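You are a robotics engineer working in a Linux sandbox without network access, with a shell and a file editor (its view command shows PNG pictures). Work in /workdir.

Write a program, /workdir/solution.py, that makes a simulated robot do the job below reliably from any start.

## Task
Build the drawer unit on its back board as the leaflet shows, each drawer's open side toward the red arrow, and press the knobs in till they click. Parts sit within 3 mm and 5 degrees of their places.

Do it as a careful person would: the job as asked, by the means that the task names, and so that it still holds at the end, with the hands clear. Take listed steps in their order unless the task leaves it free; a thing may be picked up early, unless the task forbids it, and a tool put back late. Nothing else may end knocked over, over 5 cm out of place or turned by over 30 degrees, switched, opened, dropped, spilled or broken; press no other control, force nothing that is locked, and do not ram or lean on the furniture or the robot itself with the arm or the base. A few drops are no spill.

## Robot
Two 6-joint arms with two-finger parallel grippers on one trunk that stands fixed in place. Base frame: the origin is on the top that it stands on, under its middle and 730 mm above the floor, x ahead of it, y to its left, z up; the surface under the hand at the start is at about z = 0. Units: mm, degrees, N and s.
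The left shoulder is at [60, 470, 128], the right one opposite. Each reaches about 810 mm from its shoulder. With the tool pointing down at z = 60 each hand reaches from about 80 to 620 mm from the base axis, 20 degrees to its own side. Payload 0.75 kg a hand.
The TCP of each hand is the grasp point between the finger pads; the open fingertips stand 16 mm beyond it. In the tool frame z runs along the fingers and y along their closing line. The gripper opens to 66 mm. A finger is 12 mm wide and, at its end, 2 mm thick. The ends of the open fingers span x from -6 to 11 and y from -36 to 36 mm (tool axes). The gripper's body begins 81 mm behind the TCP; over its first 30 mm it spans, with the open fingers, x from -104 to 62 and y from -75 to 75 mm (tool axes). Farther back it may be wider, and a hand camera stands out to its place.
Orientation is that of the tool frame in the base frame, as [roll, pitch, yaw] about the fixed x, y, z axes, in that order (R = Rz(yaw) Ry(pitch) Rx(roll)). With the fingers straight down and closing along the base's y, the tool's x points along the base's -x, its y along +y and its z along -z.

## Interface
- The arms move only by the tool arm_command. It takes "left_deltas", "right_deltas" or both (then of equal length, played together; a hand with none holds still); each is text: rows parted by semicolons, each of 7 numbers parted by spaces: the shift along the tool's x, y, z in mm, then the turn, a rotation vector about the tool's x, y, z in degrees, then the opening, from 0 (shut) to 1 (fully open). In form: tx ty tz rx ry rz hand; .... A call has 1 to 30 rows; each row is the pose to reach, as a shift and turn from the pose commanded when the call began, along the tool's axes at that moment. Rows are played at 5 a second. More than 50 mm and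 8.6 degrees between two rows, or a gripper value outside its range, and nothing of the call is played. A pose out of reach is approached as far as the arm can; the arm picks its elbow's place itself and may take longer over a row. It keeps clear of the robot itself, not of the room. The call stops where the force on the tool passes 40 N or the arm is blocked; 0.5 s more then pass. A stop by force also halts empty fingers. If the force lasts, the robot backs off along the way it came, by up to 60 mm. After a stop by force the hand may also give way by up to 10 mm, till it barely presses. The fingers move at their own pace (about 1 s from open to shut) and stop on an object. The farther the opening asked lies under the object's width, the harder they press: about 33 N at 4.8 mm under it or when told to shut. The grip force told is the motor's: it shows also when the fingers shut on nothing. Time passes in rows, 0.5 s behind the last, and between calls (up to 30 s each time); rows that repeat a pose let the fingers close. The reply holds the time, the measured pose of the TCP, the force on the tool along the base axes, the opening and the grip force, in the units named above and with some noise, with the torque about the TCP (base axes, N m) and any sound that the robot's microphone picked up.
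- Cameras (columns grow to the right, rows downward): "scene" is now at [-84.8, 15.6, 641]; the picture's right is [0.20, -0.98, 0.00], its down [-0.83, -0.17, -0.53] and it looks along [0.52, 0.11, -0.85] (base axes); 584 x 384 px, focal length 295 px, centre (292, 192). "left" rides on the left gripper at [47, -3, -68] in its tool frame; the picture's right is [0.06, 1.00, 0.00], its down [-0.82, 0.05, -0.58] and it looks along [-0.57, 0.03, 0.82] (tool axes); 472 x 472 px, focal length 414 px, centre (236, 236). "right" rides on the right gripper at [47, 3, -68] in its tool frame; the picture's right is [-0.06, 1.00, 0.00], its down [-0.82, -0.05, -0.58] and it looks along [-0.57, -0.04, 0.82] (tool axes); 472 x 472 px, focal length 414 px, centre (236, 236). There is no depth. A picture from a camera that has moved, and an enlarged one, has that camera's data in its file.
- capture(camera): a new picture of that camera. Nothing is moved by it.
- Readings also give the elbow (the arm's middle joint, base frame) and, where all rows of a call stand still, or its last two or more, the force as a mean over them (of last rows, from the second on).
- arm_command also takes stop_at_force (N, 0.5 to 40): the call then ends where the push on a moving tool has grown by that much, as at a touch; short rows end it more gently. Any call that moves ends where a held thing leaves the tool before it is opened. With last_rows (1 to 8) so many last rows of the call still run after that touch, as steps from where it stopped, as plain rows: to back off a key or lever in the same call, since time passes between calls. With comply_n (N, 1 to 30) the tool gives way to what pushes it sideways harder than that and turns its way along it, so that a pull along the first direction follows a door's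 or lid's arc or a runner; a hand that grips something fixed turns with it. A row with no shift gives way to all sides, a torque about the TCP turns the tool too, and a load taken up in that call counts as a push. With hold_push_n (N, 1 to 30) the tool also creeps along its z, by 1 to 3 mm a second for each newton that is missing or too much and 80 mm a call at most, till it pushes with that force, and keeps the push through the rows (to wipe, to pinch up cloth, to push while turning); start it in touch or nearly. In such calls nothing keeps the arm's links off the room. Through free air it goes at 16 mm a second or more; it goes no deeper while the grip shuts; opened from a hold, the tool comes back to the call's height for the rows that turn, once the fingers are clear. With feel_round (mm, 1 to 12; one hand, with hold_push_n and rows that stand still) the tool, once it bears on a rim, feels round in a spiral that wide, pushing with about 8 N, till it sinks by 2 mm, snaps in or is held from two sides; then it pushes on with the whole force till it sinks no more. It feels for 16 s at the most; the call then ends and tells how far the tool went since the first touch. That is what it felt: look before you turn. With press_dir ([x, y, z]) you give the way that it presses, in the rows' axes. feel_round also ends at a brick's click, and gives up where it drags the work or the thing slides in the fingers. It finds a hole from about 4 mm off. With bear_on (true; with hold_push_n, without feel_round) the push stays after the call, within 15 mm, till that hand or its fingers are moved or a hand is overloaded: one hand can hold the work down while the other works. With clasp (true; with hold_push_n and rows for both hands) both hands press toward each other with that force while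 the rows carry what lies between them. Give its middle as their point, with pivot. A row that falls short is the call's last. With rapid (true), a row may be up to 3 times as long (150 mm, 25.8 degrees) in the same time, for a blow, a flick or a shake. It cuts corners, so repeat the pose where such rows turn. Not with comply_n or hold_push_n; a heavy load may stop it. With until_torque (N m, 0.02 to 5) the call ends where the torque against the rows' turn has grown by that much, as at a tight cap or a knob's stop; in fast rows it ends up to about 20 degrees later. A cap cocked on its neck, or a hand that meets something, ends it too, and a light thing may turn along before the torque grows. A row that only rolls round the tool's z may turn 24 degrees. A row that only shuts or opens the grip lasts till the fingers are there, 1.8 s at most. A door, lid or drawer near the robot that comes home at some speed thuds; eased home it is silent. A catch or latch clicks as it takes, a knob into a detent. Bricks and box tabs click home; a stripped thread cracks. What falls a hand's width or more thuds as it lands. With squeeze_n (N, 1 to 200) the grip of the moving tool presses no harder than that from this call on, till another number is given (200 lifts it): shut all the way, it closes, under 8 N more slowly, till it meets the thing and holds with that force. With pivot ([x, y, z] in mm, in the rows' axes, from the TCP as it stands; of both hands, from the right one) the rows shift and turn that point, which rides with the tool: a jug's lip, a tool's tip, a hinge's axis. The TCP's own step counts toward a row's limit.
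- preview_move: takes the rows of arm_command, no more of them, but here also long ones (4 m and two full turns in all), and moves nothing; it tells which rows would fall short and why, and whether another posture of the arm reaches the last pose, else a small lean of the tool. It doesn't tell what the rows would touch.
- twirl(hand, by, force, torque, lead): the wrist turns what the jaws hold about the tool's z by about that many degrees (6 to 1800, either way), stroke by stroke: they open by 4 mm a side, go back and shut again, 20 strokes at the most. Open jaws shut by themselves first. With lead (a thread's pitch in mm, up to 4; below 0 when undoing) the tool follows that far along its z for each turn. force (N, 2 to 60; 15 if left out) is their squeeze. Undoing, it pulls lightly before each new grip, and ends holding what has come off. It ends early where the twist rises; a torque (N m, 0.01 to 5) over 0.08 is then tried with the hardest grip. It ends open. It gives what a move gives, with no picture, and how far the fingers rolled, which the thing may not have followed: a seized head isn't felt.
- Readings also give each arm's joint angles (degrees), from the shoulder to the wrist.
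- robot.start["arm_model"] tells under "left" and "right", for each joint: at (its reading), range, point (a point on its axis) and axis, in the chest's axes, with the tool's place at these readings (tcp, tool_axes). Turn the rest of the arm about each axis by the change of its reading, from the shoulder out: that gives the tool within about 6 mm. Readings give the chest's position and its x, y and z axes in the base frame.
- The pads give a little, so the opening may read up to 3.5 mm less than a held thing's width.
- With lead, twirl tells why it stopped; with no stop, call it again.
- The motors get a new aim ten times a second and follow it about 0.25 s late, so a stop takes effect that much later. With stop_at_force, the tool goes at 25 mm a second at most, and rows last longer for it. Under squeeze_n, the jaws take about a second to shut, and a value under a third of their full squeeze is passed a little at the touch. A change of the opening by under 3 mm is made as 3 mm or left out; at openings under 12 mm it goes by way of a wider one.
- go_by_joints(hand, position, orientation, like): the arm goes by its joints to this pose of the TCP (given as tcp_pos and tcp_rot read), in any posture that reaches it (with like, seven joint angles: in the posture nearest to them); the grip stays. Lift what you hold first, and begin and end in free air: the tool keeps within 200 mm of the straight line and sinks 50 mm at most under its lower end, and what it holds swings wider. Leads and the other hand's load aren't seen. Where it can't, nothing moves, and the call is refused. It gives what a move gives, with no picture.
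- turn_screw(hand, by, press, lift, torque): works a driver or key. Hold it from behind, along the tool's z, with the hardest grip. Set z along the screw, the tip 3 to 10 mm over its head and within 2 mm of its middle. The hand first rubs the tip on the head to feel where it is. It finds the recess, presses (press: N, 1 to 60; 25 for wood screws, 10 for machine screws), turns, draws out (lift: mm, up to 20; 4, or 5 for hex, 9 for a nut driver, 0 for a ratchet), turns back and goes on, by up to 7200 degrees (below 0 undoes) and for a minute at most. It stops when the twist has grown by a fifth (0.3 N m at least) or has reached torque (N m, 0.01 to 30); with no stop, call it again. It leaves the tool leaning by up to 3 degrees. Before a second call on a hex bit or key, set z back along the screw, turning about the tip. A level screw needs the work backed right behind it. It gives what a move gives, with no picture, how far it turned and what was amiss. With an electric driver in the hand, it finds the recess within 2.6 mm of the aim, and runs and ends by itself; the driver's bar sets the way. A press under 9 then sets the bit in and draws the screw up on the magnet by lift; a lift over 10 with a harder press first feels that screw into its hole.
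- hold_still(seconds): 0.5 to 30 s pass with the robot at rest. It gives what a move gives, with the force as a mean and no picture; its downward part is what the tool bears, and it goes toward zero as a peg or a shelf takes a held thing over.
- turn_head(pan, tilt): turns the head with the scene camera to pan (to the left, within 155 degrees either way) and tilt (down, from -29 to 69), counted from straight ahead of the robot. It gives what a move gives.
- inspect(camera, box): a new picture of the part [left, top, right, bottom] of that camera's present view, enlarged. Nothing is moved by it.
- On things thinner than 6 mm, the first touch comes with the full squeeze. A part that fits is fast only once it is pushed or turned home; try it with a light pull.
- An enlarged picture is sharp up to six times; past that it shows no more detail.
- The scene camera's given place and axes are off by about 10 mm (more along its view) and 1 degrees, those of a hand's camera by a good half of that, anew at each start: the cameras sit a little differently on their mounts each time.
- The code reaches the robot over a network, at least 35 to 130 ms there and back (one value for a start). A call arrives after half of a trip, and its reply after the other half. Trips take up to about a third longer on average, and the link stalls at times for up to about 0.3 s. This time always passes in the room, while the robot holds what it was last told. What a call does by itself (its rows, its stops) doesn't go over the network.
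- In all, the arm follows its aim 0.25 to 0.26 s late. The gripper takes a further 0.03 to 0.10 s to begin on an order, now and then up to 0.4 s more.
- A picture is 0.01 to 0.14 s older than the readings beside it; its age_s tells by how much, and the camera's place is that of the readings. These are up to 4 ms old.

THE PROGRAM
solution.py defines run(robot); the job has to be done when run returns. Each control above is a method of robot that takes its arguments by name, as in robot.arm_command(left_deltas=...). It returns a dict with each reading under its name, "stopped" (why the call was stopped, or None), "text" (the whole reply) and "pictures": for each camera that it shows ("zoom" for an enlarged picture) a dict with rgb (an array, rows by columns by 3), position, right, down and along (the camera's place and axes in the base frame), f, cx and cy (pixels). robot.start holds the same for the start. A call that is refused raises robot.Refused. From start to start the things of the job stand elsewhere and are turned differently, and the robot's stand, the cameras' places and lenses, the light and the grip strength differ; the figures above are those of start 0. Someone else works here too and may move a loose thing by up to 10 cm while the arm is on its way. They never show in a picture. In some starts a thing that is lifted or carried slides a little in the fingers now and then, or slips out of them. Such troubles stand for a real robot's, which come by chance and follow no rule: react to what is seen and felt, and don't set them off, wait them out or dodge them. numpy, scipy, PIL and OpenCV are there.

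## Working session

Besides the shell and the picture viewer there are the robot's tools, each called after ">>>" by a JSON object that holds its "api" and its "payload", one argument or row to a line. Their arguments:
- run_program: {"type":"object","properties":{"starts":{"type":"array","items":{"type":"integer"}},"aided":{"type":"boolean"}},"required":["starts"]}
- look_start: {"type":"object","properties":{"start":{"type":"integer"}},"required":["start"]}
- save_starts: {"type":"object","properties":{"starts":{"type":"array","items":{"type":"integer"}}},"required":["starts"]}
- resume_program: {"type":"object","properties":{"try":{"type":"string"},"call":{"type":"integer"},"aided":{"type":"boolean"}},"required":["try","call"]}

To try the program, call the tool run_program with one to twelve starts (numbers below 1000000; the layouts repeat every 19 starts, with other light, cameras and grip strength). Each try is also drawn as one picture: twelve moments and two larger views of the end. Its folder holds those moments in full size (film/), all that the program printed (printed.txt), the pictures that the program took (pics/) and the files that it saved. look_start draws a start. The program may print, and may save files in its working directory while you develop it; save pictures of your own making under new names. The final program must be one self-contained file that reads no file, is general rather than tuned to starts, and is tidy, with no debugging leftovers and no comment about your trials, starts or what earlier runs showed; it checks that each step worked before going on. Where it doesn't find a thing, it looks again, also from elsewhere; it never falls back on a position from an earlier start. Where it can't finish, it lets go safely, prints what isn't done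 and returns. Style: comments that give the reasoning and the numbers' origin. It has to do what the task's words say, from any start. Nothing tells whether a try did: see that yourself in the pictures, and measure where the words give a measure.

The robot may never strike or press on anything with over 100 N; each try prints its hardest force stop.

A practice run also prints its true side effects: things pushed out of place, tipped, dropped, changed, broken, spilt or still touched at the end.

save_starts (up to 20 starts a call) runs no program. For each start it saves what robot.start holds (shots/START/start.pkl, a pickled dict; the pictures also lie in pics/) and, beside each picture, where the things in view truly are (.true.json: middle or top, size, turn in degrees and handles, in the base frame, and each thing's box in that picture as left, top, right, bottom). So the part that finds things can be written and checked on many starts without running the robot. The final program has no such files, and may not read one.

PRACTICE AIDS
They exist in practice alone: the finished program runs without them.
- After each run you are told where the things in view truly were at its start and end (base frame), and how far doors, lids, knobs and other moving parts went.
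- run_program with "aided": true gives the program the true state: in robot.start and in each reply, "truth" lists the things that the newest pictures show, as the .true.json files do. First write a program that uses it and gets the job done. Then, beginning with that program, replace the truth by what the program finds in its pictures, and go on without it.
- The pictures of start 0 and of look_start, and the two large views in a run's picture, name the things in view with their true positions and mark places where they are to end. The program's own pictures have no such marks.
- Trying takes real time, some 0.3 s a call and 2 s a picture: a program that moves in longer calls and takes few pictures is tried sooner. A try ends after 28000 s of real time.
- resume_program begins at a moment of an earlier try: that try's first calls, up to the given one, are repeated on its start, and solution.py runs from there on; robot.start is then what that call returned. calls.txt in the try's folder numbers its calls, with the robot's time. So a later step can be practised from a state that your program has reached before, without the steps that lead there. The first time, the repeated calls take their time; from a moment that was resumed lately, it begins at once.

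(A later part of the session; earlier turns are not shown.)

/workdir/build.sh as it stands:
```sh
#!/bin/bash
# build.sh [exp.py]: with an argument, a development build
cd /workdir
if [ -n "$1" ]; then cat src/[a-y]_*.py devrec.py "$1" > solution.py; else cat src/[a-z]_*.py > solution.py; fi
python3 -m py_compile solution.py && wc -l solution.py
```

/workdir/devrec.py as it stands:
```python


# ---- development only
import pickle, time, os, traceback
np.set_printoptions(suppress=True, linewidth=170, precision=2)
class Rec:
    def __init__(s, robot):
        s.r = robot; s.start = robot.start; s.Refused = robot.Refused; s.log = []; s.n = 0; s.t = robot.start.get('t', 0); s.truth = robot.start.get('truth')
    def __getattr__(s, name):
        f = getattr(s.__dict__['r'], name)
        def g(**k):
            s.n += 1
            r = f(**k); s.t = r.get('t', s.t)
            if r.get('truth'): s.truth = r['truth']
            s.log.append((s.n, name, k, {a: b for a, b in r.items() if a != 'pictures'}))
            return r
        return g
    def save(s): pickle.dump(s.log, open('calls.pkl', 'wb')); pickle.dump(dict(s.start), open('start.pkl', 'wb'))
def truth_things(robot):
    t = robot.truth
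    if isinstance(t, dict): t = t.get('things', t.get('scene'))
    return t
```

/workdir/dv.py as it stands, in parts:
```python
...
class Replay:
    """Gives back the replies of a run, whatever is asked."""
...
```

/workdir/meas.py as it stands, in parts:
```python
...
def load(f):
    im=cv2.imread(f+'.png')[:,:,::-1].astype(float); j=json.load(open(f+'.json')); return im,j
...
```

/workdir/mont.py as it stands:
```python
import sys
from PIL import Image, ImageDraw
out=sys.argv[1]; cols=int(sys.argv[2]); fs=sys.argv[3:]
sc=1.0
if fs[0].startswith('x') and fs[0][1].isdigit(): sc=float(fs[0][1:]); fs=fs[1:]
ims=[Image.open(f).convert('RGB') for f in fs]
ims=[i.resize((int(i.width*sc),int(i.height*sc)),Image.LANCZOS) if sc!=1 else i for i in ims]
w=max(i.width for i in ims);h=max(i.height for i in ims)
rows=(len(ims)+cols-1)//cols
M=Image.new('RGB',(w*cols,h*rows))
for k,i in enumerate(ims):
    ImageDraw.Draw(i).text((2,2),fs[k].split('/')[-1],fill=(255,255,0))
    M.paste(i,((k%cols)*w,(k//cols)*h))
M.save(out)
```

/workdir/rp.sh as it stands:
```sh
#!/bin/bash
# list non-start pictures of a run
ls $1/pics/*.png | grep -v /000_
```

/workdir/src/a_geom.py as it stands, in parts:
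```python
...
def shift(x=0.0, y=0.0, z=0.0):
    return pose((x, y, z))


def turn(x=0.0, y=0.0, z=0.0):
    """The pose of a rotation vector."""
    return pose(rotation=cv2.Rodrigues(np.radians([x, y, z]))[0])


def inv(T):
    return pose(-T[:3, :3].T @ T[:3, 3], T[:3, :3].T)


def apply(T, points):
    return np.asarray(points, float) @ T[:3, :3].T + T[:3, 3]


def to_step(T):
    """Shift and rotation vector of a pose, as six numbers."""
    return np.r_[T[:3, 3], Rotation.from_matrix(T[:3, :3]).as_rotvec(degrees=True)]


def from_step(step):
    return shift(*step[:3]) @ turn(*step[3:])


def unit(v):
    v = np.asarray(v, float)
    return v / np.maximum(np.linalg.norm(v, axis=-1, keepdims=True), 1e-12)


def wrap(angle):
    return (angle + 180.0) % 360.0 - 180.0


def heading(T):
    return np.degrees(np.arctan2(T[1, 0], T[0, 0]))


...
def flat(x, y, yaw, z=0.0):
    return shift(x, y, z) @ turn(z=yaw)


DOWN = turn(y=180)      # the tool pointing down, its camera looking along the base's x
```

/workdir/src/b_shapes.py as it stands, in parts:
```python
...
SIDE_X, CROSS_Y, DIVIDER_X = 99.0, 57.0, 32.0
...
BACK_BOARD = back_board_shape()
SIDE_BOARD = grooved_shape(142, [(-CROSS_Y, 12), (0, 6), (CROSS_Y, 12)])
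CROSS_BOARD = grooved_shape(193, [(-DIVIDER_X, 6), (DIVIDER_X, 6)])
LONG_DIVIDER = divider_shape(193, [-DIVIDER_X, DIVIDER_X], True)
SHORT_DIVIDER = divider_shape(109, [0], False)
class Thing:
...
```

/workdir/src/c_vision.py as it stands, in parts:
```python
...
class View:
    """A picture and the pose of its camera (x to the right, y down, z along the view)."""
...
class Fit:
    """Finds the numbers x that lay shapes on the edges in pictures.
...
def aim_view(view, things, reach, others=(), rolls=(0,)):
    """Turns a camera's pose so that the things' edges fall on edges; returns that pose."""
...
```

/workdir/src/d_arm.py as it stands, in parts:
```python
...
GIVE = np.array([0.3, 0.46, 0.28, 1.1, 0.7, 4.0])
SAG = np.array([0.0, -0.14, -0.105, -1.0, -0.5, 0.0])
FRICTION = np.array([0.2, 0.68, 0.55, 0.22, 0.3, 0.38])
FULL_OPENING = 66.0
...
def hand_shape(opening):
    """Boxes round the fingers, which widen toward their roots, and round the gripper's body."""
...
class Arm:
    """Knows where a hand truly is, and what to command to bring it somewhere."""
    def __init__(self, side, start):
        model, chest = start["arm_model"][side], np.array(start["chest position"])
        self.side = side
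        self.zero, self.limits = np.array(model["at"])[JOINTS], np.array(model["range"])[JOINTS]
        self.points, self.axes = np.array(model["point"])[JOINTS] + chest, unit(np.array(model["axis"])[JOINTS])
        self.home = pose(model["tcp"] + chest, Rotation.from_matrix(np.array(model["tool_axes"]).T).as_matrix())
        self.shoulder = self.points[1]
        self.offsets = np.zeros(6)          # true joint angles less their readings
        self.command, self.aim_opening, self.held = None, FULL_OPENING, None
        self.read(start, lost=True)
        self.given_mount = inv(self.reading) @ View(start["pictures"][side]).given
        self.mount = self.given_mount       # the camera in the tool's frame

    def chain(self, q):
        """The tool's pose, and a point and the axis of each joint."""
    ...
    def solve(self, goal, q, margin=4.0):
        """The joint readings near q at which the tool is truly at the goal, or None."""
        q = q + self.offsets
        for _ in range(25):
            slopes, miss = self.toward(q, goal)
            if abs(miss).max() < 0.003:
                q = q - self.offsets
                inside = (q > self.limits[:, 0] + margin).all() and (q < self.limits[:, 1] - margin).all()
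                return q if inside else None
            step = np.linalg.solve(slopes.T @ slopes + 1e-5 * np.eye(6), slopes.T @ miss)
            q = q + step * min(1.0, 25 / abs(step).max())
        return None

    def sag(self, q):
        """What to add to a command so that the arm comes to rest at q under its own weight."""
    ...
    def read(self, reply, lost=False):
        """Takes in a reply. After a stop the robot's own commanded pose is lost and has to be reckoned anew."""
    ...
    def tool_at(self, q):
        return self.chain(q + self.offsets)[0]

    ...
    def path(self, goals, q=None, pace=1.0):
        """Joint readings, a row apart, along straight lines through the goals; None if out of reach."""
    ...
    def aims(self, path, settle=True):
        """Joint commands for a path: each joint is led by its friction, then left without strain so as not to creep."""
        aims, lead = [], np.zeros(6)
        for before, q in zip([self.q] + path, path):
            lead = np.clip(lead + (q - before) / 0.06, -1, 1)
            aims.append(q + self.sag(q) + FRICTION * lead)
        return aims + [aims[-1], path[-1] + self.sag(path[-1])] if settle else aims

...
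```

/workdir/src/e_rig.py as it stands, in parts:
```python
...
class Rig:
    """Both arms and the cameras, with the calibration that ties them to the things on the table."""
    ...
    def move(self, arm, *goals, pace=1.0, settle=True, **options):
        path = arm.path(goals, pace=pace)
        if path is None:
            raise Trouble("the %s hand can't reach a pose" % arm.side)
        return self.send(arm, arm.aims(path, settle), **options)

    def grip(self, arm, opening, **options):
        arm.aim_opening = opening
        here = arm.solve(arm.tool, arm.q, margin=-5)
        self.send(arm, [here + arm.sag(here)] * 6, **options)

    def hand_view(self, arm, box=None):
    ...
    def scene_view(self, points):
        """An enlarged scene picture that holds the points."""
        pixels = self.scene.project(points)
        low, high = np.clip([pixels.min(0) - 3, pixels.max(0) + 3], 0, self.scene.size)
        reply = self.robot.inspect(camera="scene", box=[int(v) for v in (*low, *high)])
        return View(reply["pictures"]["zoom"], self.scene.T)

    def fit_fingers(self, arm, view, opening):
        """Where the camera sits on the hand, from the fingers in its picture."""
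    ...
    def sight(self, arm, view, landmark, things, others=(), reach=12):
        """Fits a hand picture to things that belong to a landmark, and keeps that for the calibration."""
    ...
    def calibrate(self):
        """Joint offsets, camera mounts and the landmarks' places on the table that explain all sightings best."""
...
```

```bash
cd /workdir && cat >> devrec.py <<'EOF'
import sys, types
def _register():
    if __name__ not in sys.modules or not hasattr(sys.modules[__name__], 'Rig'):
        m = types.ModuleType(__name__); m.__dict__.update(globals()); sys.modules[__name__] = m
def checkpoint(robot, name, state):
    _register(); names = {id(v): k for k, v in globals().items() if isinstance(v, Shape)}
    class P(pickle.Pickler):
        def persistent_id(s, o):
            if isinstance(o, Rec): return 'robot'
            return names.get(id(o))
        def reducer_override(s, o):
            if isinstance(o, View):
                d = dict(o.__dict__); d['maps'] = {}; d['rgb'] = d['rgb'].astype(np.uint8)
                return (_mkview, (d,))
            return NotImplemented
    with open('ck_%03d_%s.pkl' % (robot.n + getattr(robot, 'n0', 0) if False else robot.n, name), 'wb') as f: P(f).dump(state)
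    print('checkpoint', name, 'after call', robot.n, 't', robot.t)
def _mkview(d):
    v = View.__new__(View); v.__dict__.update(d); v.rgb = v.rgb.astype(np.float32); return v
def restore(robot, path):
    class U(pickle.Unpickler):
        def persistent_load(s, k): return robot if k == 'robot' else globals()[k]
        def find_class(s, m, n): return globals()[n] if n in globals() and not m.startswith(('numpy', 'builtins', 'scipy')) else super().find_class(m, n)
    robot.n = int(os.path.basename(path).split('_')[1])
    return U(open(path, 'rb')).load()
def run(robot):
    robot = Rec(robot); t0 = time.time()
    try: go(robot)
    except Exception: print(traceback.format_exc())
    robot.save(); print('real %.0f sim %.0f calls %d' % (time.time() - t0, robot.t, robot.n))
EOF
python3 - <<'EOF'
p='/workdir/src/d_arm.py'; s=open(p).read()
s=s.replace("return aims + [aims[-1], path[-1] + self.sag(path[-1])] if settle else aims","return aims + [aims[-1]] * 3 + [path[-1] + self.sag(path[-1])] if settle else aims")
open(p,'w').write(s)
EOF
cat > exp.py <<'EOF'
def measure(rig,L,board,others=()):
    held=L.held; tool=L.tool
    hv=rig.hand_view(L); tool=L.tool
    pts=apply(tool@held.T,[[x,0,z] for x in(-90,90) for z in(-15,83)])
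    sv=rig.scene_view(np.r_[pts,apply(board.T,[[x,y,0] for x in(-115,115) for y in(-80,105)])])
    hand=Thing('hand',hand_shape(L.opening),tool); ht=Thing('h',held.shape,tool@held.T)
    T=lambda x: tool@from_step(x[3:9]); H=lambda x:T(x)@held.T@shift(z=83)@from_step(x[9:15])@shift(z=-83); U=lambda x: board.T@flat(*x[:3])
    links=[(hv,held.shape,lambda x:(T(x)@L.mount,H(x)),[hand]),(hv,board.shape,lambda x:(T(x)@L.mount,U(x)),[hand,ht]),
           (sv,held.shape,lambda x:(sv.T,H(x)),[hand]),(sv,board.shape,lambda x:(sv.T,U(x)),[hand,ht])]
    f=Fit(links,[1,1,.4]+[1,1,1,.25,.25,.25]+[2,.5,2,.7,1.5,.7],(8,6,4,2.5,1.5))
    print('  measure',f.hits,f.expected,'u',f.x[:3],'e',f.x[3:9],'h',f.x[9:])
    board.T=U(f.x); held.T=inv(tool)@H(f.x)
def go(robot):
    rig=Rig(robot); L=rig.left
    th=truth_things(robot); b=[t for t in th if 'back' in t['name']][0]
    board=Thing('back',BACK_BOARD,flat(*b['centre'][:2],b['yaw'],18)@shift(y=-12.5)); true=board.T.copy()
    ry=[t for t in th if 'divider' in t['name']][0]['centre'][1]
    shapes=[SHORT_DIVIDER]*2+[LONG_DIVIDER]+[CROSS_BOARD]*2+[SIDE_BOARD]*2
    rack=Thing('rack',None,shift(0,ry,0)); local=[flat(207+41*i,0,-90,8) for i in range(7)]
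    boards=lambda:[Thing('b%d'%i,s,rack.T@T) for i,(s,T) in enumerate(zip(shapes,local))]
    mid=apply(board.T,[0,12,0])
    for k,(yaw,z) in enumerate([(-50,170),(10,170),(-110,170)]):
        R=turn(z=yaw)@DOWN
        cam=R@L.mount; d=cam[:3,:3]@unit([0,-0.12,1]); h=z+69-18
        rig.move(L,shift(*(mid+d*h/d[2]-cam[:3,3]))@R)
        v=rig.hand_view(L)
        if k==0:
            L.given_mount=L.mount=inv(L.reading)@v.given
            rig.fit_fingers(L,v,66); rig.calibrate(); v.T=L.tool@L.mount
        f=rig.sight(L,v,board,[board],reach=48 if k==0 else 24); r=rig.calibrate(); print('cal',f.share,L.offsets,abs(r).max())
    G=lambda i:rack.T@local[i]@shift(z=83-8)@DOWN
    rig.move(L,shift(z=110)@G(5)@shift(x=20))
    v=rig.hand_view(L); f=rig.sight(L,v,rack,boards(),reach=48); r=rig.calibrate(); print('rack',f.share,L.offsets,abs(r).max(),to_step(rack.T))
    sv=rig.scene_view(apply(board.T,[[x,y,0] for x in(-135,135) for y in(-100,125)]))
    st=aim_view(sv,[board],90,rolls=(-3,-1.5,0,1.5,3)); f=Fit([(sv,board.shape,lambda x:(st@from_step(x),board.T),())],[15,15,25,2,2,2],(16,10,7,4,2.5,1.5))
    rig.scene.T=st@from_step(f.x); print('scene',f.share,to_step(inv(rig.scene.given)@rig.scene.T),f.error)
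    L.aim_opening=30; rig.move(L,shift(z=35)@G(5)); print(to_step(inv(shift(z=35)@G(5))@L.tool))
    rig.move(L,G(5),pace=.5); print(to_step(inv(G(5))@L.tool))
    rig.grip(L,0); print('grip',L.opening,to_step(inv(G(5))@L.tool),L.force)
    L.held=Thing('side',SIDE_BOARD,inv(G(5))@rack.T@local[5]); L.held.T[2,3]+=-to_step(inv(G(5))@L.tool)[2]
    rig.move(L,shift(z=30)@G(5),pace=.4,settle=False); rig.move(L,shift(z=100)@G(5)); print('lift',L.opening,L.force)
    cands=[board.T@flat(s*SIDE_X,0,s*90,-8) for s in(1,-1)]
    s=min((1,-1),key=lambda s:abs(wrap(heading(board.T)+s*90)))
    tg=lambda:board.T@flat(s*SIDE_X,0,s*90,-8)
    tool=lambda T:T@inv(L.held.T)
    rig.move(L,tool(shift(z=100)@tg()),tool(shift(z=20)@tg()))
    for k in range(2):
        measure(rig,L,board); print('off',to_step(inv(tg())@L.tool@L.held.T))
        rig.move(L,tool(shift(z=16)@tg()))
    checkpoint(robot,'hover',(rig,board,rack,s))
    for dy in (0,0.7,1.5,2.5):
        rig.move(L,tool(tg()@shift(0,dy,15)))
        a=to_step(inv(tg())@L.tool@L.held.T)
        rig.move(L,tool(tg()@shift(0,dy,-3)),pace=.12)
        print('dy',dy,a,'->',to_step(inv(tg())@L.tool@L.held.T),L.force)
        rig.move(L,tool(tg()@shift(0,dy,25)),pace=.3)
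    measure(rig,L,board); print('off',to_step(inv(tg())@L.tool@L.held.T))
EOF
./build.sh exp.py
```

```text
749 solution.py
```

>>> {"api": "run_program", "payload": {
  "starts": [0,3],
  "aided": true
}}

```text
start 0: the program ran to its end; ended at 62 s after 36 calls; force stops 0; side effects: cab side2 is still touched; picture: runs/009_start0/film.png
truly, at the start (base frame, mm): grooved back board middle [241.0, 149.0, 9.0], turned -15.0 degrees; short divider middle [207.0, 385.0, 46.0], turned -90.0 degrees; short divider middle [248.0, 385.0, 46.0], turned -90.0 degrees; long divider middle [289.0, 385.0, 46.0], turned -90.0 degrees; cross board middle [330.0, 385.0, 50.0], turned -90.0 degrees; cross board middle [371.0, 385.0, 50.0], turned -90.0 degrees; side board middle [412.0, 385.0, 50.0], turned -90.0 degrees; side board middle [453.0, 385.0, 50.0], turned -90.0 degrees; pale drawer middle [155.0, -26.0, 44.0], turned -102.0 degrees; dark drawer middle [170.0, -136.0, 44.0], turned -119.0 degrees; pale drawer middle [301.0, -169.0, 44.0], turned -86.0 degrees; dark drawer middle [274.0, -24.0, 44.0], turned -114.0 degrees; pale drawer middle [434.0, 46.0, 44.0], turned -83.0 degrees; dark drawer middle [425.0, -52.0, 44.0], turned -55.0 degrees; brass knob middle [210.0, -215.0, 23.0], turned 90.0 degrees; brass knob middle [220.0, -264.0, 9.0], turned 30.0 degrees
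truly, at the end (base frame, mm): grooved back board middle [241.0, 149.0, 9.0], turned -15.0 degrees; short divider middle [207.0, 385.0, 46.0], turned -90.0 degrees; short divider middle [248.0, 385.0, 46.0], turned -90.0 degrees; long divider middle [289.0, 385.0, 46.0], turned -90.0 degrees; cross board middle [330.0, 385.0, 50.0], turned -90.0 degrees; cross board middle [371.0, 385.0, 50.0], turned -90.0 degrees; side board middle [330.0, 113.0, 73.0], turned 75.0 degrees; side board middle [453.0, 385.0, 50.0], turned -90.0 degrees; pale drawer middle [155.0, -26.0, 44.0], turned -102.0 degrees; dark drawer middle [170.0, -136.0, 44.0], turned -119.0 degrees; pale drawer middle [301.0, -169.0, 44.0], turned -86.0 degrees; dark drawer middle [274.0, -24.0, 44.0], turned -114.0 degrees; pale drawer middle [434.0, 46.0, 44.0], turned -83.0 degrees; dark drawer middle [425.0, -52.0, 44.0], turned -55.0 degrees; brass knob middle [210.0, -215.0, 23.0], turned 90.0 degrees; brass knob middle [220.0, -264.0, 9.0], turned 30.0 degrees
cal 0.884928716904277 [ 0.    0.01  0.    0.23 -1.31 -0.02] 1.194210376899064
cal 0.8795031055900621 [-0.    0.03 -0.05  0.24 -1.28 -3.93] 1.916463577051293
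cal 0.9248505550811272 [ 0.   -0.01 -0.01  0.09 -1.21 -4.04] 1.737966256705423
rack 0.8792354474370113 [ 0.    0.05 -0.07  0.05 -1.16 -4.  ] 1.740883361102222 [  3.35 385.52   0.     0.     0.    -0.06]
scene 0.9695885509838998 [ -3.84 -11.41  -5.14   0.12  -0.66   0.29] [1.18 1.69 0.39 0.13 0.09 0.05]
[ 1.06 -2.6   2.82  0.39 -0.02 -0.29]
[ 1.17 -1.08  1.43  0.16  0.05  0.13]
grip 11.2 [ 1.17 -0.88  1.32  0.09  0.08  0.05] [ 3.1 -0.3  1.2]
lift 11.2 [ 4.4 -0.8 -1.5]
  measure [139 100 230 974] [ 154  116  242 1003] u [0.09 0.01 0.  ] e [ 0.93 -0.31  0.42 -0.04  0.03 -0.1 ] h [ 0.89 -0.39  0.8   1.   -0.14  0.31]
off [ 1.66  2.24 20.28  0.89 -0.43  0.49]
  measure [138 101 219 980] [ 151  103  229 1013] u [-0.06 -0.04  0.  ] e [ 1.15 -0.47  0.11 -0.02  0.   -0.04] h [ 0.93  0.32  0.52  0.    0.01 -0.07]
off [ 1.73  1.76 13.86  0.22 -0.46 -0.29]
checkpoint hover after call 22 t 39.2
dy 0 [ 1.33  0.88 10.9   0.39 -0.33 -0.01] -> [ 0.01 -2.08  8.12 -0.73  0.54 -0.02] [ 2.2 -2.9 16.5]
dy 0.7 [-0.5   0.39 16.24 -0.02  0.04 -0.06] -> [-1.68 -1.91  8.02 -0.76  0.7   0.29] [-4.4  4.2  8.1]
dy 1.5 [ 0.38  2.69 13.21  0.34 -0.09  0.15] -> [-0.61 -0.13  7.63 -0.8   0.58 -0.13] [-8.1 11.   4.3]
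dy 2.5 [-0.64  1.51 15.35 -0.06  0.15  0.41] -> [-0.42  0.08  7.51 -0.72  0.41 -0.22] [-0.4  0.9 12.4]
  measure [132 109 230 995] [ 149  116  241 1028] u [ 0.28 -0.22 -0.05] e [ 0.96 -0.3   0.49 -0.04  0.02 -0.04] h [ 1.12  0.38  0.98  0.27 -0.37  0.24]
off [ 2.51  5.1  21.36  0.75 -0.63  0.59]
real 69 sim 62 calls 36

start 3: the program ran to its end; ended at 47 s after 35 calls; force stops 0; side effects: cab side2 is still touched; picture: runs/009_start3/film.png
truly, at the start (base frame, mm): grooved back board middle [317.0, 131.0, 9.0], turned -76.0 degrees; short divider middle [207.0, 385.0, 46.0], turned -90.0 degrees; short divider middle [248.0, 385.0, 46.0], turned -90.0 degrees; long divider middle [289.0, 385.0, 46.0], turned -90.0 degrees; cross board middle [330.0, 385.0, 50.0], turned -90.0 degrees; cross board middle [371.0, 385.0, 50.0], turned -90.0 degrees; side board middle [412.0, 385.0, 50.0], turned -90.0 degrees; side board middle [453.0, 385.0, 50.0], turned -90.0 degrees; pale drawer middle [111.0, 35.0, 44.0], turned -71.0 degrees; dark drawer middle [98.0, -83.0, 44.0], turned 20.0 degrees; pale drawer middle [232.0, -109.0, 44.0], turned -104.0 degrees; dark drawer middle [332.0, -86.0, 44.0], turned -108.0 degrees; pale drawer middle [420.0, -55.0, 44.0], turned -96.0 degrees; dark drawer middle [420.0, -152.0, 44.0], turned -98.0 degrees; brass knob middle [210.0, -215.0, 23.0], turned 90.0 degrees; brass knob middle [161.0, -257.0, 9.0], turned -119.0 degrees
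truly, at the end (base frame, mm): grooved back board middle [317.0, 131.0, 9.0], turned -76.0 degrees; short divider middle [207.0, 385.0, 46.0], turned -90.0 degrees; short divider middle [248.0, 385.0, 46.0], turned -90.0 degrees; long divider middle [289.0, 385.0, 46.0], turned -90.0 degrees; cross board middle [330.0, 385.0, 50.0], turned -90.0 degrees; cross board middle [371.0, 385.0, 50.0], turned -90.0 degrees; side board middle [365.0, 40.0, 139.0], turned 10.0 degrees; side board middle [453.0, 385.0, 50.0], turned -90.0 degrees; pale drawer middle [111.0, 35.0, 44.0], turned -71.0 degrees; dark drawer middle [98.0, -83.0, 44.0], turned 20.0 degrees; pale drawer middle [232.0, -109.0, 44.0], turned -104.0 degrees; dark drawer middle [332.0, -86.0, 44.0], turned -108.0 degrees; pale drawer middle [420.0, -55.0, 44.0], turned -96.0 degrees; dark drawer middle [420.0, -152.0, 44.0], turned -98.0 degrees; brass knob middle [210.0, -215.0, 23.0], turned 90.0 degrees; brass knob middle [161.0, -257.0, 9.0], turned -119.0 degrees
cal 0.8751418842224744 [-0.01 -0.03  0.05  2.5   1.29  0.01] 1.6644982264700356
cal 0.9087875417130145 [ 0.   -0.02  0.04  2.45  0.98  3.22] 1.63406677420274
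cal 0.9414414414414415 [ 0.   -0.24  0.33  2.46  1.    4.25] 1.6369714204178265
rack 0.8390501319261213 [-0.   -0.33  0.47  2.45  0.98  4.26] 1.632181226984726 [ -8.48 384.45   0.     0.     0.    -0.9 ]
scene 0.9641288433382138 [-6.48 10.37  5.18 -0.23  0.48  0.69] [1.1  0.59 0.29 0.05 0.09 0.02]
[ 1.3  -2.07  1.28  0.16 -0.04 -0.05]
[-0.34 -0.81  1.14  0.28  0.07 -0.28]
grip 11.2 [-0.52 -0.11  0.95  0.1   0.03 -0.07] [ 3.3 -2.2  0.1]
lift 11.2 [-0.6  0.5 -2.4]
  measure [153 286  90 845] [172 346 107 899] u [-0.04 -0.03  0.02] e [ 0.22 -0.69 -0.74  0.09  0.02  0.02] h [-0.83 -0.44  0.65  0.8   0.09  0.71]
off [ 25.96  38.6  100.94   1.59  -0.23  -8.22]
  measure [132 289  92 845] [173 350 105 896] u [ 0.01 -0.   -0.  ] e [ 0.21 -0.94 -0.65  0.03  0.03 -0.  ] h [ 0.75  0.81 -1.4   0.1  -0.22  0.02]
off [ 26.76  38.35 100.31   1.64  -0.44  -8.14]
checkpoint hover after call 21 t 33.3
dy 0 [ 26.82  37.15 100.37   1.67  -0.43  -8.08] -> [27.41 27.   97.11 -0.76 -0.28 -7.36] [3.2 6.3 6.5]
dy 0.7 [29.67 19.18 94.63 -2.48 -0.68 -6.25] -> [31.06 10.73 92.1  -5.02 -1.06 -5.63] [3.  6.1 3.2]
dy 1.5 [33.47  5.24 90.57 -6.26 -1.65 -4.94] -> [35.67  0.04 90.12 -7.43 -2.07 -4.86] [6.8 4.3 5.8]
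dy 2.5 [36.84 -3.88 89.3  -8.45 -2.19 -4.64] -> [39.36 -8.89 88.43 -9.89 -2.82 -4.42] [-5.  19.  -5.5]
  measure [125  96 150 838] [172 142 171 890] u [ 0.03  0.05 -0.01] e [ 0.65 -0.35 -0.1   0.01  0.08  0.02] h [-0.13  0.91 -0.23 -0.14  0.27  0.12]
off [ 38.4   -8.59  88.   -10.31  -2.6   -4.32]
real 56 sim 47 calls 35
```

```bash
cd /workdir && cat runs/009_start3/calls.txt | cut -c1-150 | sed -n 14,24p; python3 - <<'EOF'
import pickle
log=pickle.load(open('runs/009_start3/calls.pkl','rb'))
for n,nm,k,r in log[13:20]:
    if nm=='arm_command': print(n,r['text'][:420].replace('\n',' | ')); print()
EOF
python3 mont.py tmp/m1.png 3 $(./rp.sh runs/009_start0 | tail -6) $(./rp.sh runs/009_start3 | tail -3)
```

```text
14 27.4 s arm_command
15 31.1 s arm_command
16 31.2 s capture
17 31.3 s inspect
18 32.2 s arm_command
19 32.2 s capture
20 32.3 s inspect
21 33.3 s arm_command
22 34.0 s arm_command
23 35.6 s arm_command
24 36.6 s arm_command
14 t: 27.4 | left_tcp_pos: [411.3, 385.2, 179.9] | left_tcp_rot: [179.1, -2.3, 84.4] | left_contact_force: [-0.6, 0.5, -2.4] | left_torque: [-0.1, -0.17, 0.01] | left_grip_width: 11.2 | left_finger_force: 33.2 | left_joint angles: [14.9, 0.8, 0.0, 98.4, -2.5, 80.4, -80.3] | left_elbow: [120.9, 453.8, 426.9] | right_tcp_pos: [350.0, -54.2, 213.0] | right_tcp_rot: [-179.4, -0.4, -179.9] | right_contact_force: [-1.0, -1.6, -0.9] | right_torque: [

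15 t: 31.1 | left_tcp_pos: [344.3, 67.9, 183.5] | left_tcp_rot: [178.7, 2.8, -179.6] | left_contact_force: [-11.1, 29.4, -9.9] | left_torque: [-1.52, -0.32, -0.24] | left_grip_width: 11.2 | left_finger_force: 32.5 | left_joint angles: [56.0, 27.5, 0.0, 59.4, -3.0, 92.7, 56.2] | left_elbow: [167.0, 311.0, 366.9] | left hand out of reach, approached as far as the arm can: row 16 (row 16: the arm would meet the other arm; short by 16.0 mm a

18 t: 32.2 | left_tcp_pos: [344.3, 67.7, 183.6] | left_tcp_rot: [178.7, 2.8, -179.6] | left_contact_force: [-9.1, 28.7, -9.9] | left_torque: [-1.49, -0.21, -0.26] | left_grip_width: 11.2 | left_finger_force: 33.6 | left_joint angles: [56.0, 27.5, 0.0, 59.3, -3.1, 92.7, 56.3] | left_elbow: [167.0, 311.0, 366.9] | left hand out of reach, approached as far as the arm can: row 1 (row 1: the arm would meet the other arm; short by 22.0 mm and 
```

View /workdir/tmp/m1.png

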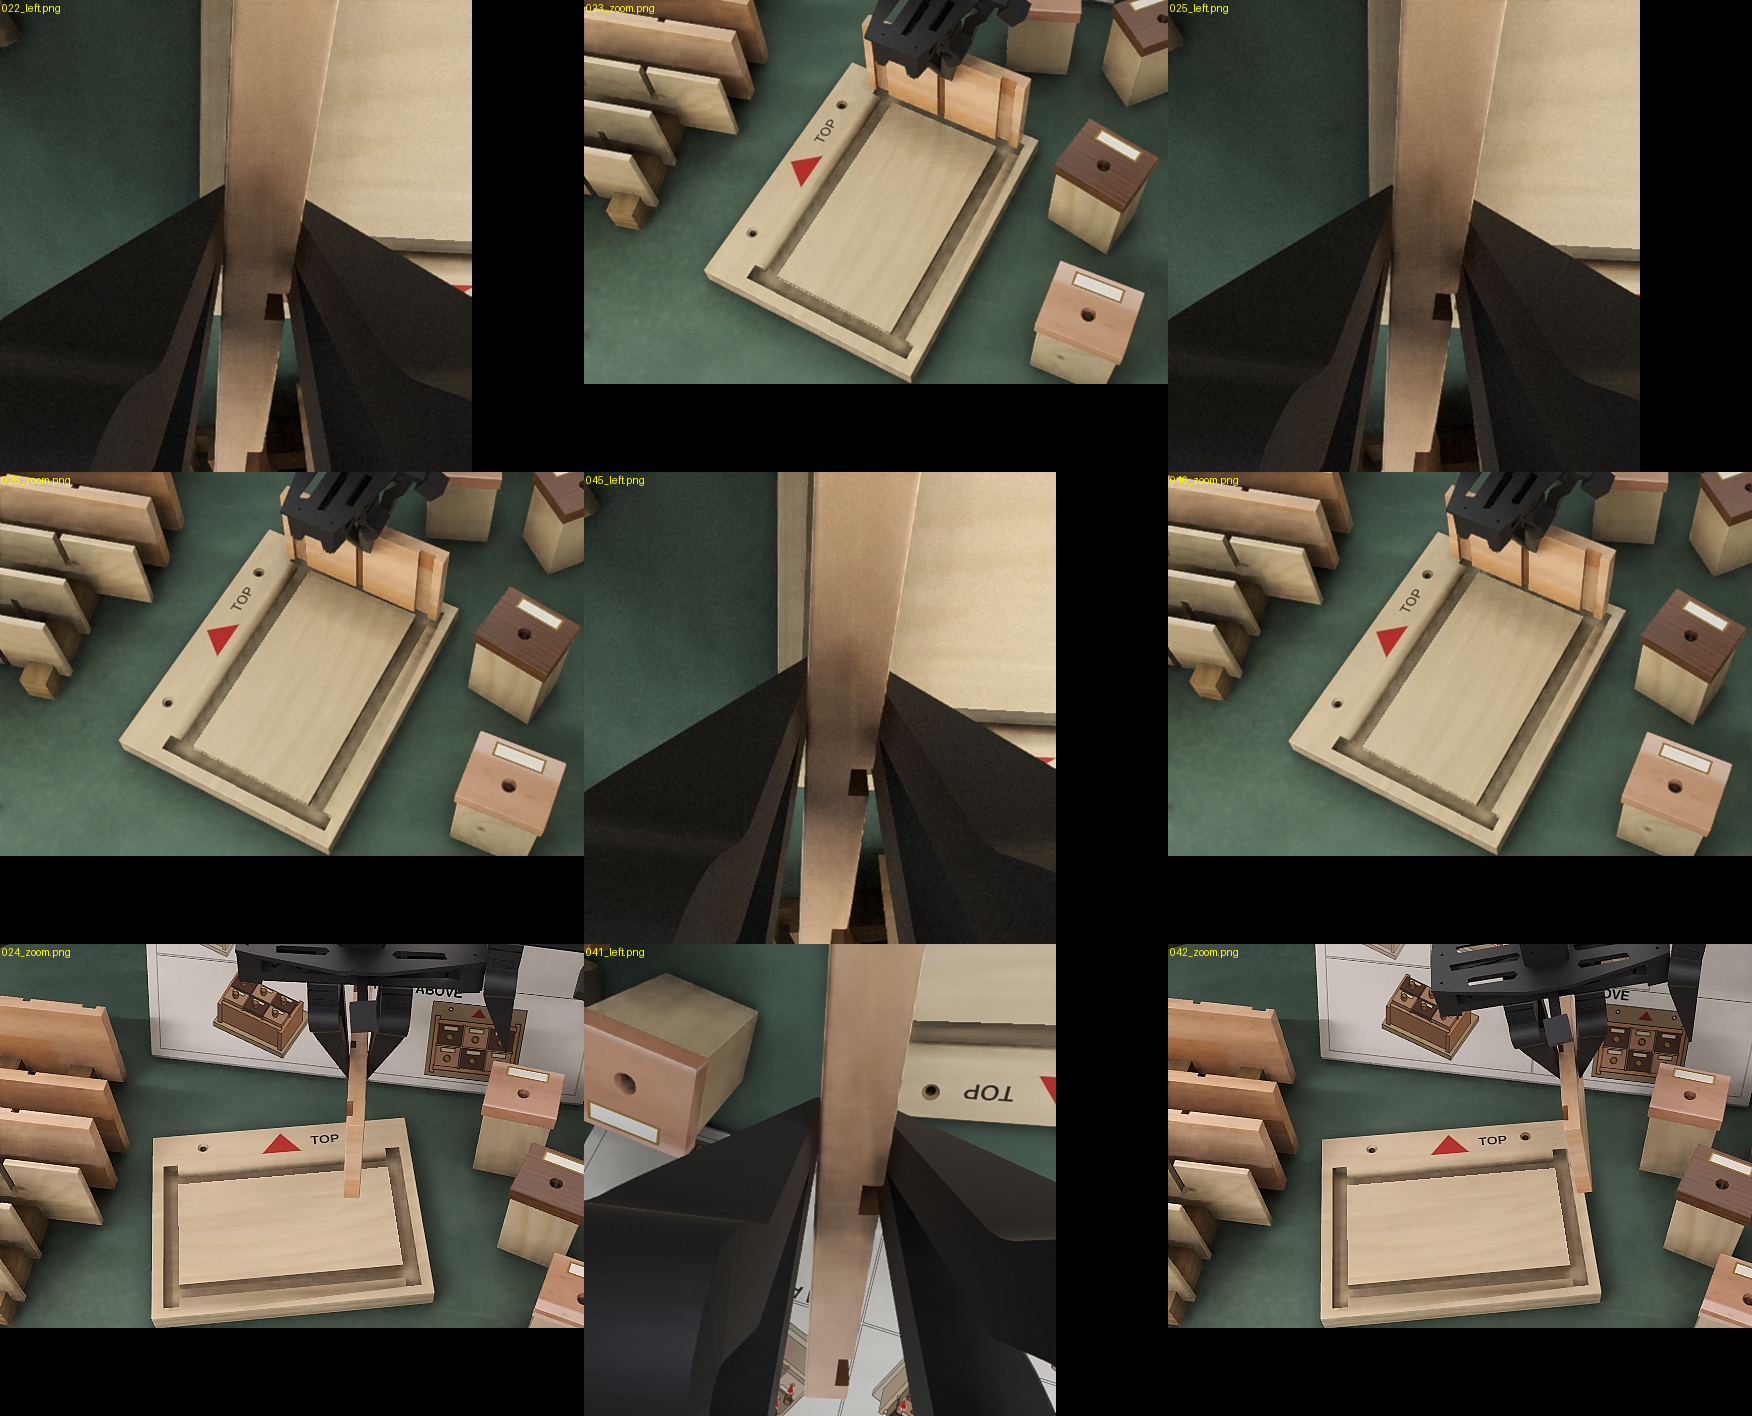

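```bash
cd /workdir && cat > t5.py <<'EOF'
exec(open('dv.py').read())
import io,contextlib
def checkpoint(*a): pass
rows=[]
_aims=Arm.aims; _send=Rig.send
def aims(self,path,settle=True):
    r=_aims(self,path,settle); self.dbg=(path[-1],self.q.copy(),(r[len(path)-1]-path[-1]-self.sag(path[-1]))/FRICTION,len(path)); return r
def send(self,arm,aims,**o):
    c0=arm.command.copy(); r=_send(self,arm,aims,**o)
    if hasattr(arm,'dbg'):
        q,q0,lead,n=arm.dbg; del arm.dbg
        _,points,axes=arm.chain(arm.q); rep=self.robot.log[self.robot.k-1][3]
        strain=(axes*(np.cross(points[4]-points,arm.force)/1000+rep['left_torque'])).sum(1)
        rows.append('%2d mv %s lead %s err %s strain %s'%(n,*[' '.join('%6.2f'%v for v in a) for a in ((q-q0)[[0,1,2,4]],lead[[0,1,2,4]],arm.q-q,-GIVE*strain)]))
    return r
Arm.aims=aims; Rig.send=send
for n in (0,):
    robot=Replay(f'runs/009_start{n}')
    th=json.load(open(f'shots/{n}/pics/000_scene.true.json'))['things']
    def truth_things(r): return th
    exec(open('exp.py').read())
    with contextlib.redirect_stdout(io.StringIO()): go(robot)
print('\n'.join(rows))
EOF
python3 t5.py
```

```text
 9 mv  30.77 -13.77  24.65 -11.51 lead   1.00  -1.00   1.00  -1.00 err  -0.03   0.11   0.24   0.08   0.08   0.06 strain   0.03  -0.02  -0.42  -0.08   0.18   0.17
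10 mv   7.03   8.95 -11.64   3.42 lead   1.00   1.00  -1.00   1.00 err  -0.06   0.01   0.04  -0.14   0.04   0.36 strain  -0.02   0.04  -0.04   0.09   0.03   0.03
19 mv -19.72  -4.13   4.74  -0.63 lead  -1.00  -1.00   1.00  -0.85 err  -0.15   0.43   0.13   0.07  -0.21  -0.11 strain  -0.01  -0.28  -0.27   0.00   0.20   0.08
 7 mv -41.04   4.65  -9.29   4.18 lead  -1.00   1.00  -1.00   1.00 err  -0.17  -0.27   0.35  -0.07   0.06  -0.18 strain  -0.04   0.08  -0.29   0.11  -0.01   0.07
 3 mv   3.11   4.94   8.54 -13.72 lead   1.00   1.00   1.00  -1.00 err  -0.13  -0.07   0.67   0.11  -0.22   0.12 strain  -0.10  -0.05  -0.36  -0.04   0.20  -0.24
 2 mv   0.13   2.71   3.12  -6.20 lead   1.00   1.00   1.00  -1.00 err  -0.13  -0.00   0.31  -0.01  -0.14  -0.26 strain  -0.01   0.06  -0.15   0.02   0.13   0.08
 3 mv   0.12  -2.29  -3.50   5.68 lead   1.00  -1.00  -1.00   1.00 err   0.08   0.74  -0.09   0.12   0.02   0.43 strain   0.07  -1.20  -0.36   0.10   0.11   0.11
 3 mv  -0.08  -4.09  -9.52  12.94 lead  -1.00  -1.00  -1.00   1.00 err  -0.13   0.66   0.02   0.12  -0.03  -0.22 strain   0.03  -0.75  -0.05   0.09   0.03  -0.01
30 mv  39.16  19.11 -12.25  -7.56 lead   1.00   1.00   1.00  -1.00 err   0.13   0.09  -0.13  -0.20   0.13   0.32 strain  -0.07   0.10  -0.28  -0.03   0.19  -0.20
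 1 mv   0.11  -0.11   1.03  -1.89 lead   1.00  -1.00   1.00  -1.00 err   0.07   0.48  -0.23  -0.11   0.25  -0.13 strain   0.06  -0.58  -0.12  -0.15  -0.07   0.05
 1 mv  -0.10  -0.06  -0.33  -0.06 lead  -1.00  -1.00  -1.00  -0.97 err  -0.07   0.48  -0.42   0.19   0.07  -0.09 strain   0.00  -0.29   0.15   0.03   0.20  -0.01
 1 mv   0.07  -0.42   0.53  -0.24 lead   1.00  -1.00   1.00  -1.00 err  -0.05   0.41   0.17  -0.02  -0.07  -0.05 strain   0.00  -0.57  -0.04  -0.09  -0.04  -0.11
 4 mv   0.05   0.71   1.69  -2.90 lead   0.87   1.00   1.00  -1.00 err  -0.16  -1.19  -0.34   0.00   0.62  -0.18 strain  -0.02   2.84   1.24  -0.08  -0.43   0.30
 2 mv   0.16  -0.48  -2.65   4.03 lead   1.00  -1.00  -1.00   1.00 err   0.14   0.50  -0.11  -0.01   0.03   0.20 strain  -0.07  -0.76  -0.06  -0.13  -0.13  -0.23
 1 mv  -0.09  -0.05   1.40  -1.77 lead  -1.00  -0.84   1.00  -1.00 err   0.01  -0.00  -0.25   0.02   0.21  -0.06 strain   0.06   0.01  -0.02  -0.08  -0.17   0.05
 5 mv  -0.01   1.12   2.11  -3.19 lead  -0.24   1.00   1.00  -1.00 err  -0.08  -1.02  -0.58   0.10   0.58   0.16 strain  -0.14   2.16   0.51  -0.11   0.07   0.15
 2 mv   0.08  -0.65  -2.40   4.08 lead   1.00  -1.00  -1.00   1.00 err   0.04   0.65   0.04  -0.09  -0.10   0.23 strain  -0.11  -0.83   0.05  -0.03  -0.22   0.01
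 1 mv   0.02  -0.21   1.28  -1.65 lead   0.39  -1.00   1.00  -1.00 err  -0.03   0.17   0.09   0.14   0.06   0.08 strain  -0.01  -0.30  -0.15  -0.05  -0.09  -0.07
 4 mv   0.03   0.95   1.77  -3.04 lead   0.45   1.00   1.00  -1.00 err  -0.05  -1.23  -0.19  -0.02   0.43  -0.18 strain   0.01   2.00   0.03  -0.07   0.16   0.15
 2 mv   0.05  -0.45  -2.80   4.23 lead   0.87  -1.00  -1.00   1.00 err   0.04   0.51  -0.28   0.17  -0.13  -0.14 strain   0.01  -0.29  -0.08   0.10   0.11  -0.21
 1 mv   0.04  -0.10   1.64  -1.64 lead   0.70  -1.00   1.00  -1.00 err  -0.06   0.08  -0.19   0.08  -0.02   0.33 strain   0.10  -0.11   0.13  -0.12  -0.21  -0.11
 5 mv   0.06   1.05   2.05  -2.96 lead   0.96   1.00   1.00  -1.00 err  -0.08  -0.99  -0.55  -0.11   0.72  -0.27 strain   0.02   2.41   0.84   0.04  -0.31   0.14
 2 mv   0.08  -0.70  -2.43   3.95 lead   1.00  -1.00  -1.00   1.00 err  -0.05   0.64  -0.15   0.20   0.05   0.18 strain   0.08  -0.93   0.00  -0.04  -0.22  -0.15
```

```bash
cd /workdir && python3 - <<'EOF'
p='/workdir/src/d_arm.py'; s=open(p).read()
s=s.replace("        self.offsets = np.zeros(6)          # true joint angles less their readings\n","        self.offsets = np.zeros(6)          # true joint angles less their readings\n        self.trim = np.eye(4)               # what the last picture showed to be left over, near where it was taken\n")
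s=s.replace("        q = q + self.offsets\n        for _ in range(25):","        q, goal = q + self.offsets, inv(self.trim) @ goal\n        for _ in range(25):")
s=s.replace("return self.chain(q + self.offsets)[0]","return self.trim @ self.chain(q + self.offsets)[0]")
s=s.replace("FRICTION = np.array([0.2, 0.68, 0.55, 0.22, 0.3, 0.38])","FRICTION = np.array([0.2, 0.9, 0.5, 0.22, 0.3, 0.33])")
s=s.replace("SAG = np.array([0.0, -0.14,","SAG = np.array([0.0, -0.175,")
open(p,'w').write(s)
EOF
cat > exp_m.py <<'EOF'
def measure(rig,L,board,others=(),quiet=False):
    held=L.held
    hv=rig.hand_view(L); tool=L.tool
    pts=apply(tool@held.T,[[x,0,z] for x in(-90,90) for z in(-15,83)])
    sv=rig.scene_view(np.r_[pts,apply(board.T,[[x,y,0] for x in(-115,115) for y in(-80,105)])])
    hand=Thing('hand',hand_shape(L.opening),tool); ht=Thing('h',held.shape,tool@held.T)
    T=lambda x: tool@from_step(x[3:9]); H=lambda x:T(x)@held.T@shift(z=75)@from_step(x[9:15])@shift(z=-75); U=lambda x: board.T@flat(*x[:3])
    links=[(hv,held.shape,lambda x:(T(x)@L.mount,H(x)),[hand]),(hv,board.shape,lambda x:(T(x)@L.mount,U(x)),[hand,ht]),
           (sv,held.shape,lambda x:(sv.T,H(x)),[hand]),(sv,board.shape,lambda x:(sv.T,U(x)),[hand,ht])]
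    f=Fit(links,[1,1,.4]+[1,1,1,.25,.25,.25]+[2,.5,2,.7,1.5,.7],(10,8,6,4,2.5,1.5))
    if not quiet: print('  measure',f.hits,f.expected,'u',f.x[:3],'e',f.x[3:9],'h',f.x[9:])
    board.T=U(f.x); held.T=inv(T(f.x))@H(f.x); L.trim=T(f.x)@inv(tool)@L.trim
EOF
cat > exp1.py <<'EOF'
def go(robot):
    rig,board,rack,s=restore(robot,'/workdir/runs/009_start0/ck_022_hover.pkl'); L=rig.left
    for a in rig.arms: a.trim=np.eye(4)
    tg=lambda:board.T@flat(s*SIDE_X,0,s*90,-8)
    tool=lambda T:T@inv(L.held.T)
    off=lambda:to_step(inv(tg())@L.tool@L.held.T)
    rng=np.random.default_rng(0)
    for k in range(5):
        measure(rig,L,board)
        e=rng.normal(size=6)*[1,1,0,.3,.3,.3]
        rig.move(L,tool(tg()@shift(z=11)@from_step(e))); a=off(); t=robot.t
        r=robot.arm_command(left_deltas='0 0 0 0 0 0 0;0 0 0 0 0 0 0',hold_push_n=10,feel_round=3); L.read(r,lost=True)
        print(a,'->',off(),L.force,round(robot.t-t,1),r['stopped'],r['text'].split('head pan')[-1][:400])
        rig.move(L,tool(tg()@shift(0,0,18)),pace=.2)
    measure(rig,L,board)
EOF
cat exp_m.py exp1.py > exp.py; ./build.sh exp.py; sed -n 22p runs/009_start0/calls.txt
```

```text
720 solution.py
22 39.2 s arm_command
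```

>>> {"api": "resume_program", "payload": {
  "try": "009_start0",
  "call": 22
}}

```text
start 0: the program ran to its end; ended at 142 s after 27 calls; force stops 0; side effects: cab side2 is still touched; picture: runs/010_start0/film.png
truly, at the start (base frame, mm): grooved back board middle [241.0, 149.0, 9.0], turned -15.0 degrees; short divider middle [207.0, 385.0, 46.0], turned -90.0 degrees; short divider middle [248.0, 385.0, 46.0], turned -90.0 degrees; long divider middle [289.0, 385.0, 46.0], turned -90.0 degrees; cross board middle [330.0, 385.0, 50.0], turned -90.0 degrees; cross board middle [371.0, 385.0, 50.0], turned -90.0 degrees; side board middle [412.0, 385.0, 50.0], turned -90.0 degrees; side board middle [453.0, 385.0, 50.0], turned -90.0 degrees; pale drawer middle [155.0, -26.0, 44.0], turned -102.0 degrees; dark drawer middle [170.0, -136.0, 44.0], turned -119.0 degrees; pale drawer middle [301.0, -169.0, 44.0], turned -86.0 degrees; dark drawer middle [274.0, -24.0, 44.0], turned -114.0 degrees; pale drawer middle [434.0, 46.0, 44.0], turned -83.0 degrees; dark drawer middle [425.0, -52.0, 44.0], turned -55.0 degrees; brass knob middle [210.0, -215.0, 23.0], turned 90.0 degrees; brass knob middle [220.0, -264.0, 9.0], turned 30.0 degrees
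truly, at the end (base frame, mm): grooved back board middle [242.0, 150.0, 9.0], turned -16.0 degrees; short divider middle [207.0, 385.0, 46.0], turned -90.0 degrees; short divider middle [248.0, 385.0, 46.0], turned -90.0 degrees; long divider middle [289.0, 385.0, 46.0], turned -90.0 degrees; cross board middle [330.0, 385.0, 50.0], turned -90.0 degrees; cross board middle [371.0, 385.0, 50.0], turned -90.0 degrees; side board middle [336.0, 111.0, 72.0], turned 75.0 degrees; side board middle [453.0, 385.0, 50.0], turned -90.0 degrees; pale drawer middle [155.0, -26.0, 44.0], turned -102.0 degrees; dark drawer middle [170.0, -136.0, 44.0], turned -119.0 degrees; pale drawer middle [301.0, -169.0, 44.0], turned -86.0 degrees; dark drawer middle [274.0, -24.0, 44.0], turned -114.0 degrees; pale drawer middle [434.0, 46.0, 44.0], turned -83.0 degrees; dark drawer middle [425.0, -52.0, 44.0], turned -55.0 degrees; brass knob middle [210.0, -215.0, 23.0], turned 90.0 degrees; brass knob middle [220.0, -264.0, 9.0], turned 30.0 degrees
  measure [136  58 221 996] [ 152   58  233 1024] u [ 0.01  0.01 -0.  ] e [ 1.    0.09  0.33 -0.02 -0.01 -0.08] h [ 1.15  0.47  0.1  -0.06  0.02 -0.02]
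[-0.64 -1.85 11.61 -0.12  0.03  0.12] -> [-2.76 -2.7  -1.48 -1.27  0.74  0.01] [-1.9  4.   6.1] 18.6 None , tilt: [11.7, 58.1]
  measure [126  74 213 964] [ 143   93  223 1003] u [ 1.68  0.2  -0.08] e [ 0.19 -0.23 -0.32 -0.03 -0.01 -0.  ] h [ 0.15  0.06  1.76 -0.21 -0.64 -0.01]
[-1.37  0.17 12.33 -0.53  0.29  0.11] -> [-5.3  -4.76  6.32 -2.15  1.29  0.82] [-2.   5.2 15.7] 18.0 None , tilt: [11.7, 58.1]
  measure [124  53 202 986] [ 137   53  214 1022] u [ 0.53 -0.78 -0.14] e [ 0.39 -0.18 -0.27 -0.04 -0.03  0.08] h [ 0.56  0.03  1.61 -0.03 -1.2  -0.25]
[-5.67 -3.26 18.08 -1.03  0.8  -0.46] -> [-11.92 -10.12   6.    -3.22   2.75  -1.03] [-4.9  4.5  9.4] 18.8 None , tilt: [11.7, 58.1]
  measure [112  52 207 975] [ 126   52  226 1005] u [ 0.52 -0.16 -0.07] e [-0.16  0.11  0.23  0.    0.02  0.03] h [-0.96  0.06  2.61  0.08 -2.51  0.7 ]
[ 3.33  1.23  9.5   0.68 -0.49  1.62] -> [-2.29 -3.82  5.76 -1.79  1.72  1.59] [  6.2 -11.6  11.2] 17.8 None , tilt: [11.7, 58.1]
  measure [101  49 194 968] [ 116   49  202 1000] u [0.5  0.94 0.3 ] e [-0.55  0.16  0.79  0.21 -0.03  0.06] h [-1.14  0.21  3.1  -1.   -1.29 -0.07]
[ 1.31 -0.79 15.74 -0.86 -0.08 -0.7 ] -> [-2.38  0.45 -0.45 -1.9   0.69 -0.38] [ 5.2 -5.7  7. ] 9.7 stopped in row 2 (left hand): it sank and bears again, or is held from two sides; the commanded pose is now the measured one , tilt: [11.7, 58.1]
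stopped in row 2 (left hand): it sank and bears again, or is held from two sides; the commanded pose is now the measured one
  measure [103  42 213 974] [ 115   42  226 1012] u [-2.47  0.98 -0.36] e [ 0.55 -0.22 -0.7  -0.18 -0.   -0.09] h [ 0.42 -0.2   0.19  0.74 -0.6  -0.05]
real 114 sim 142 calls 49
```

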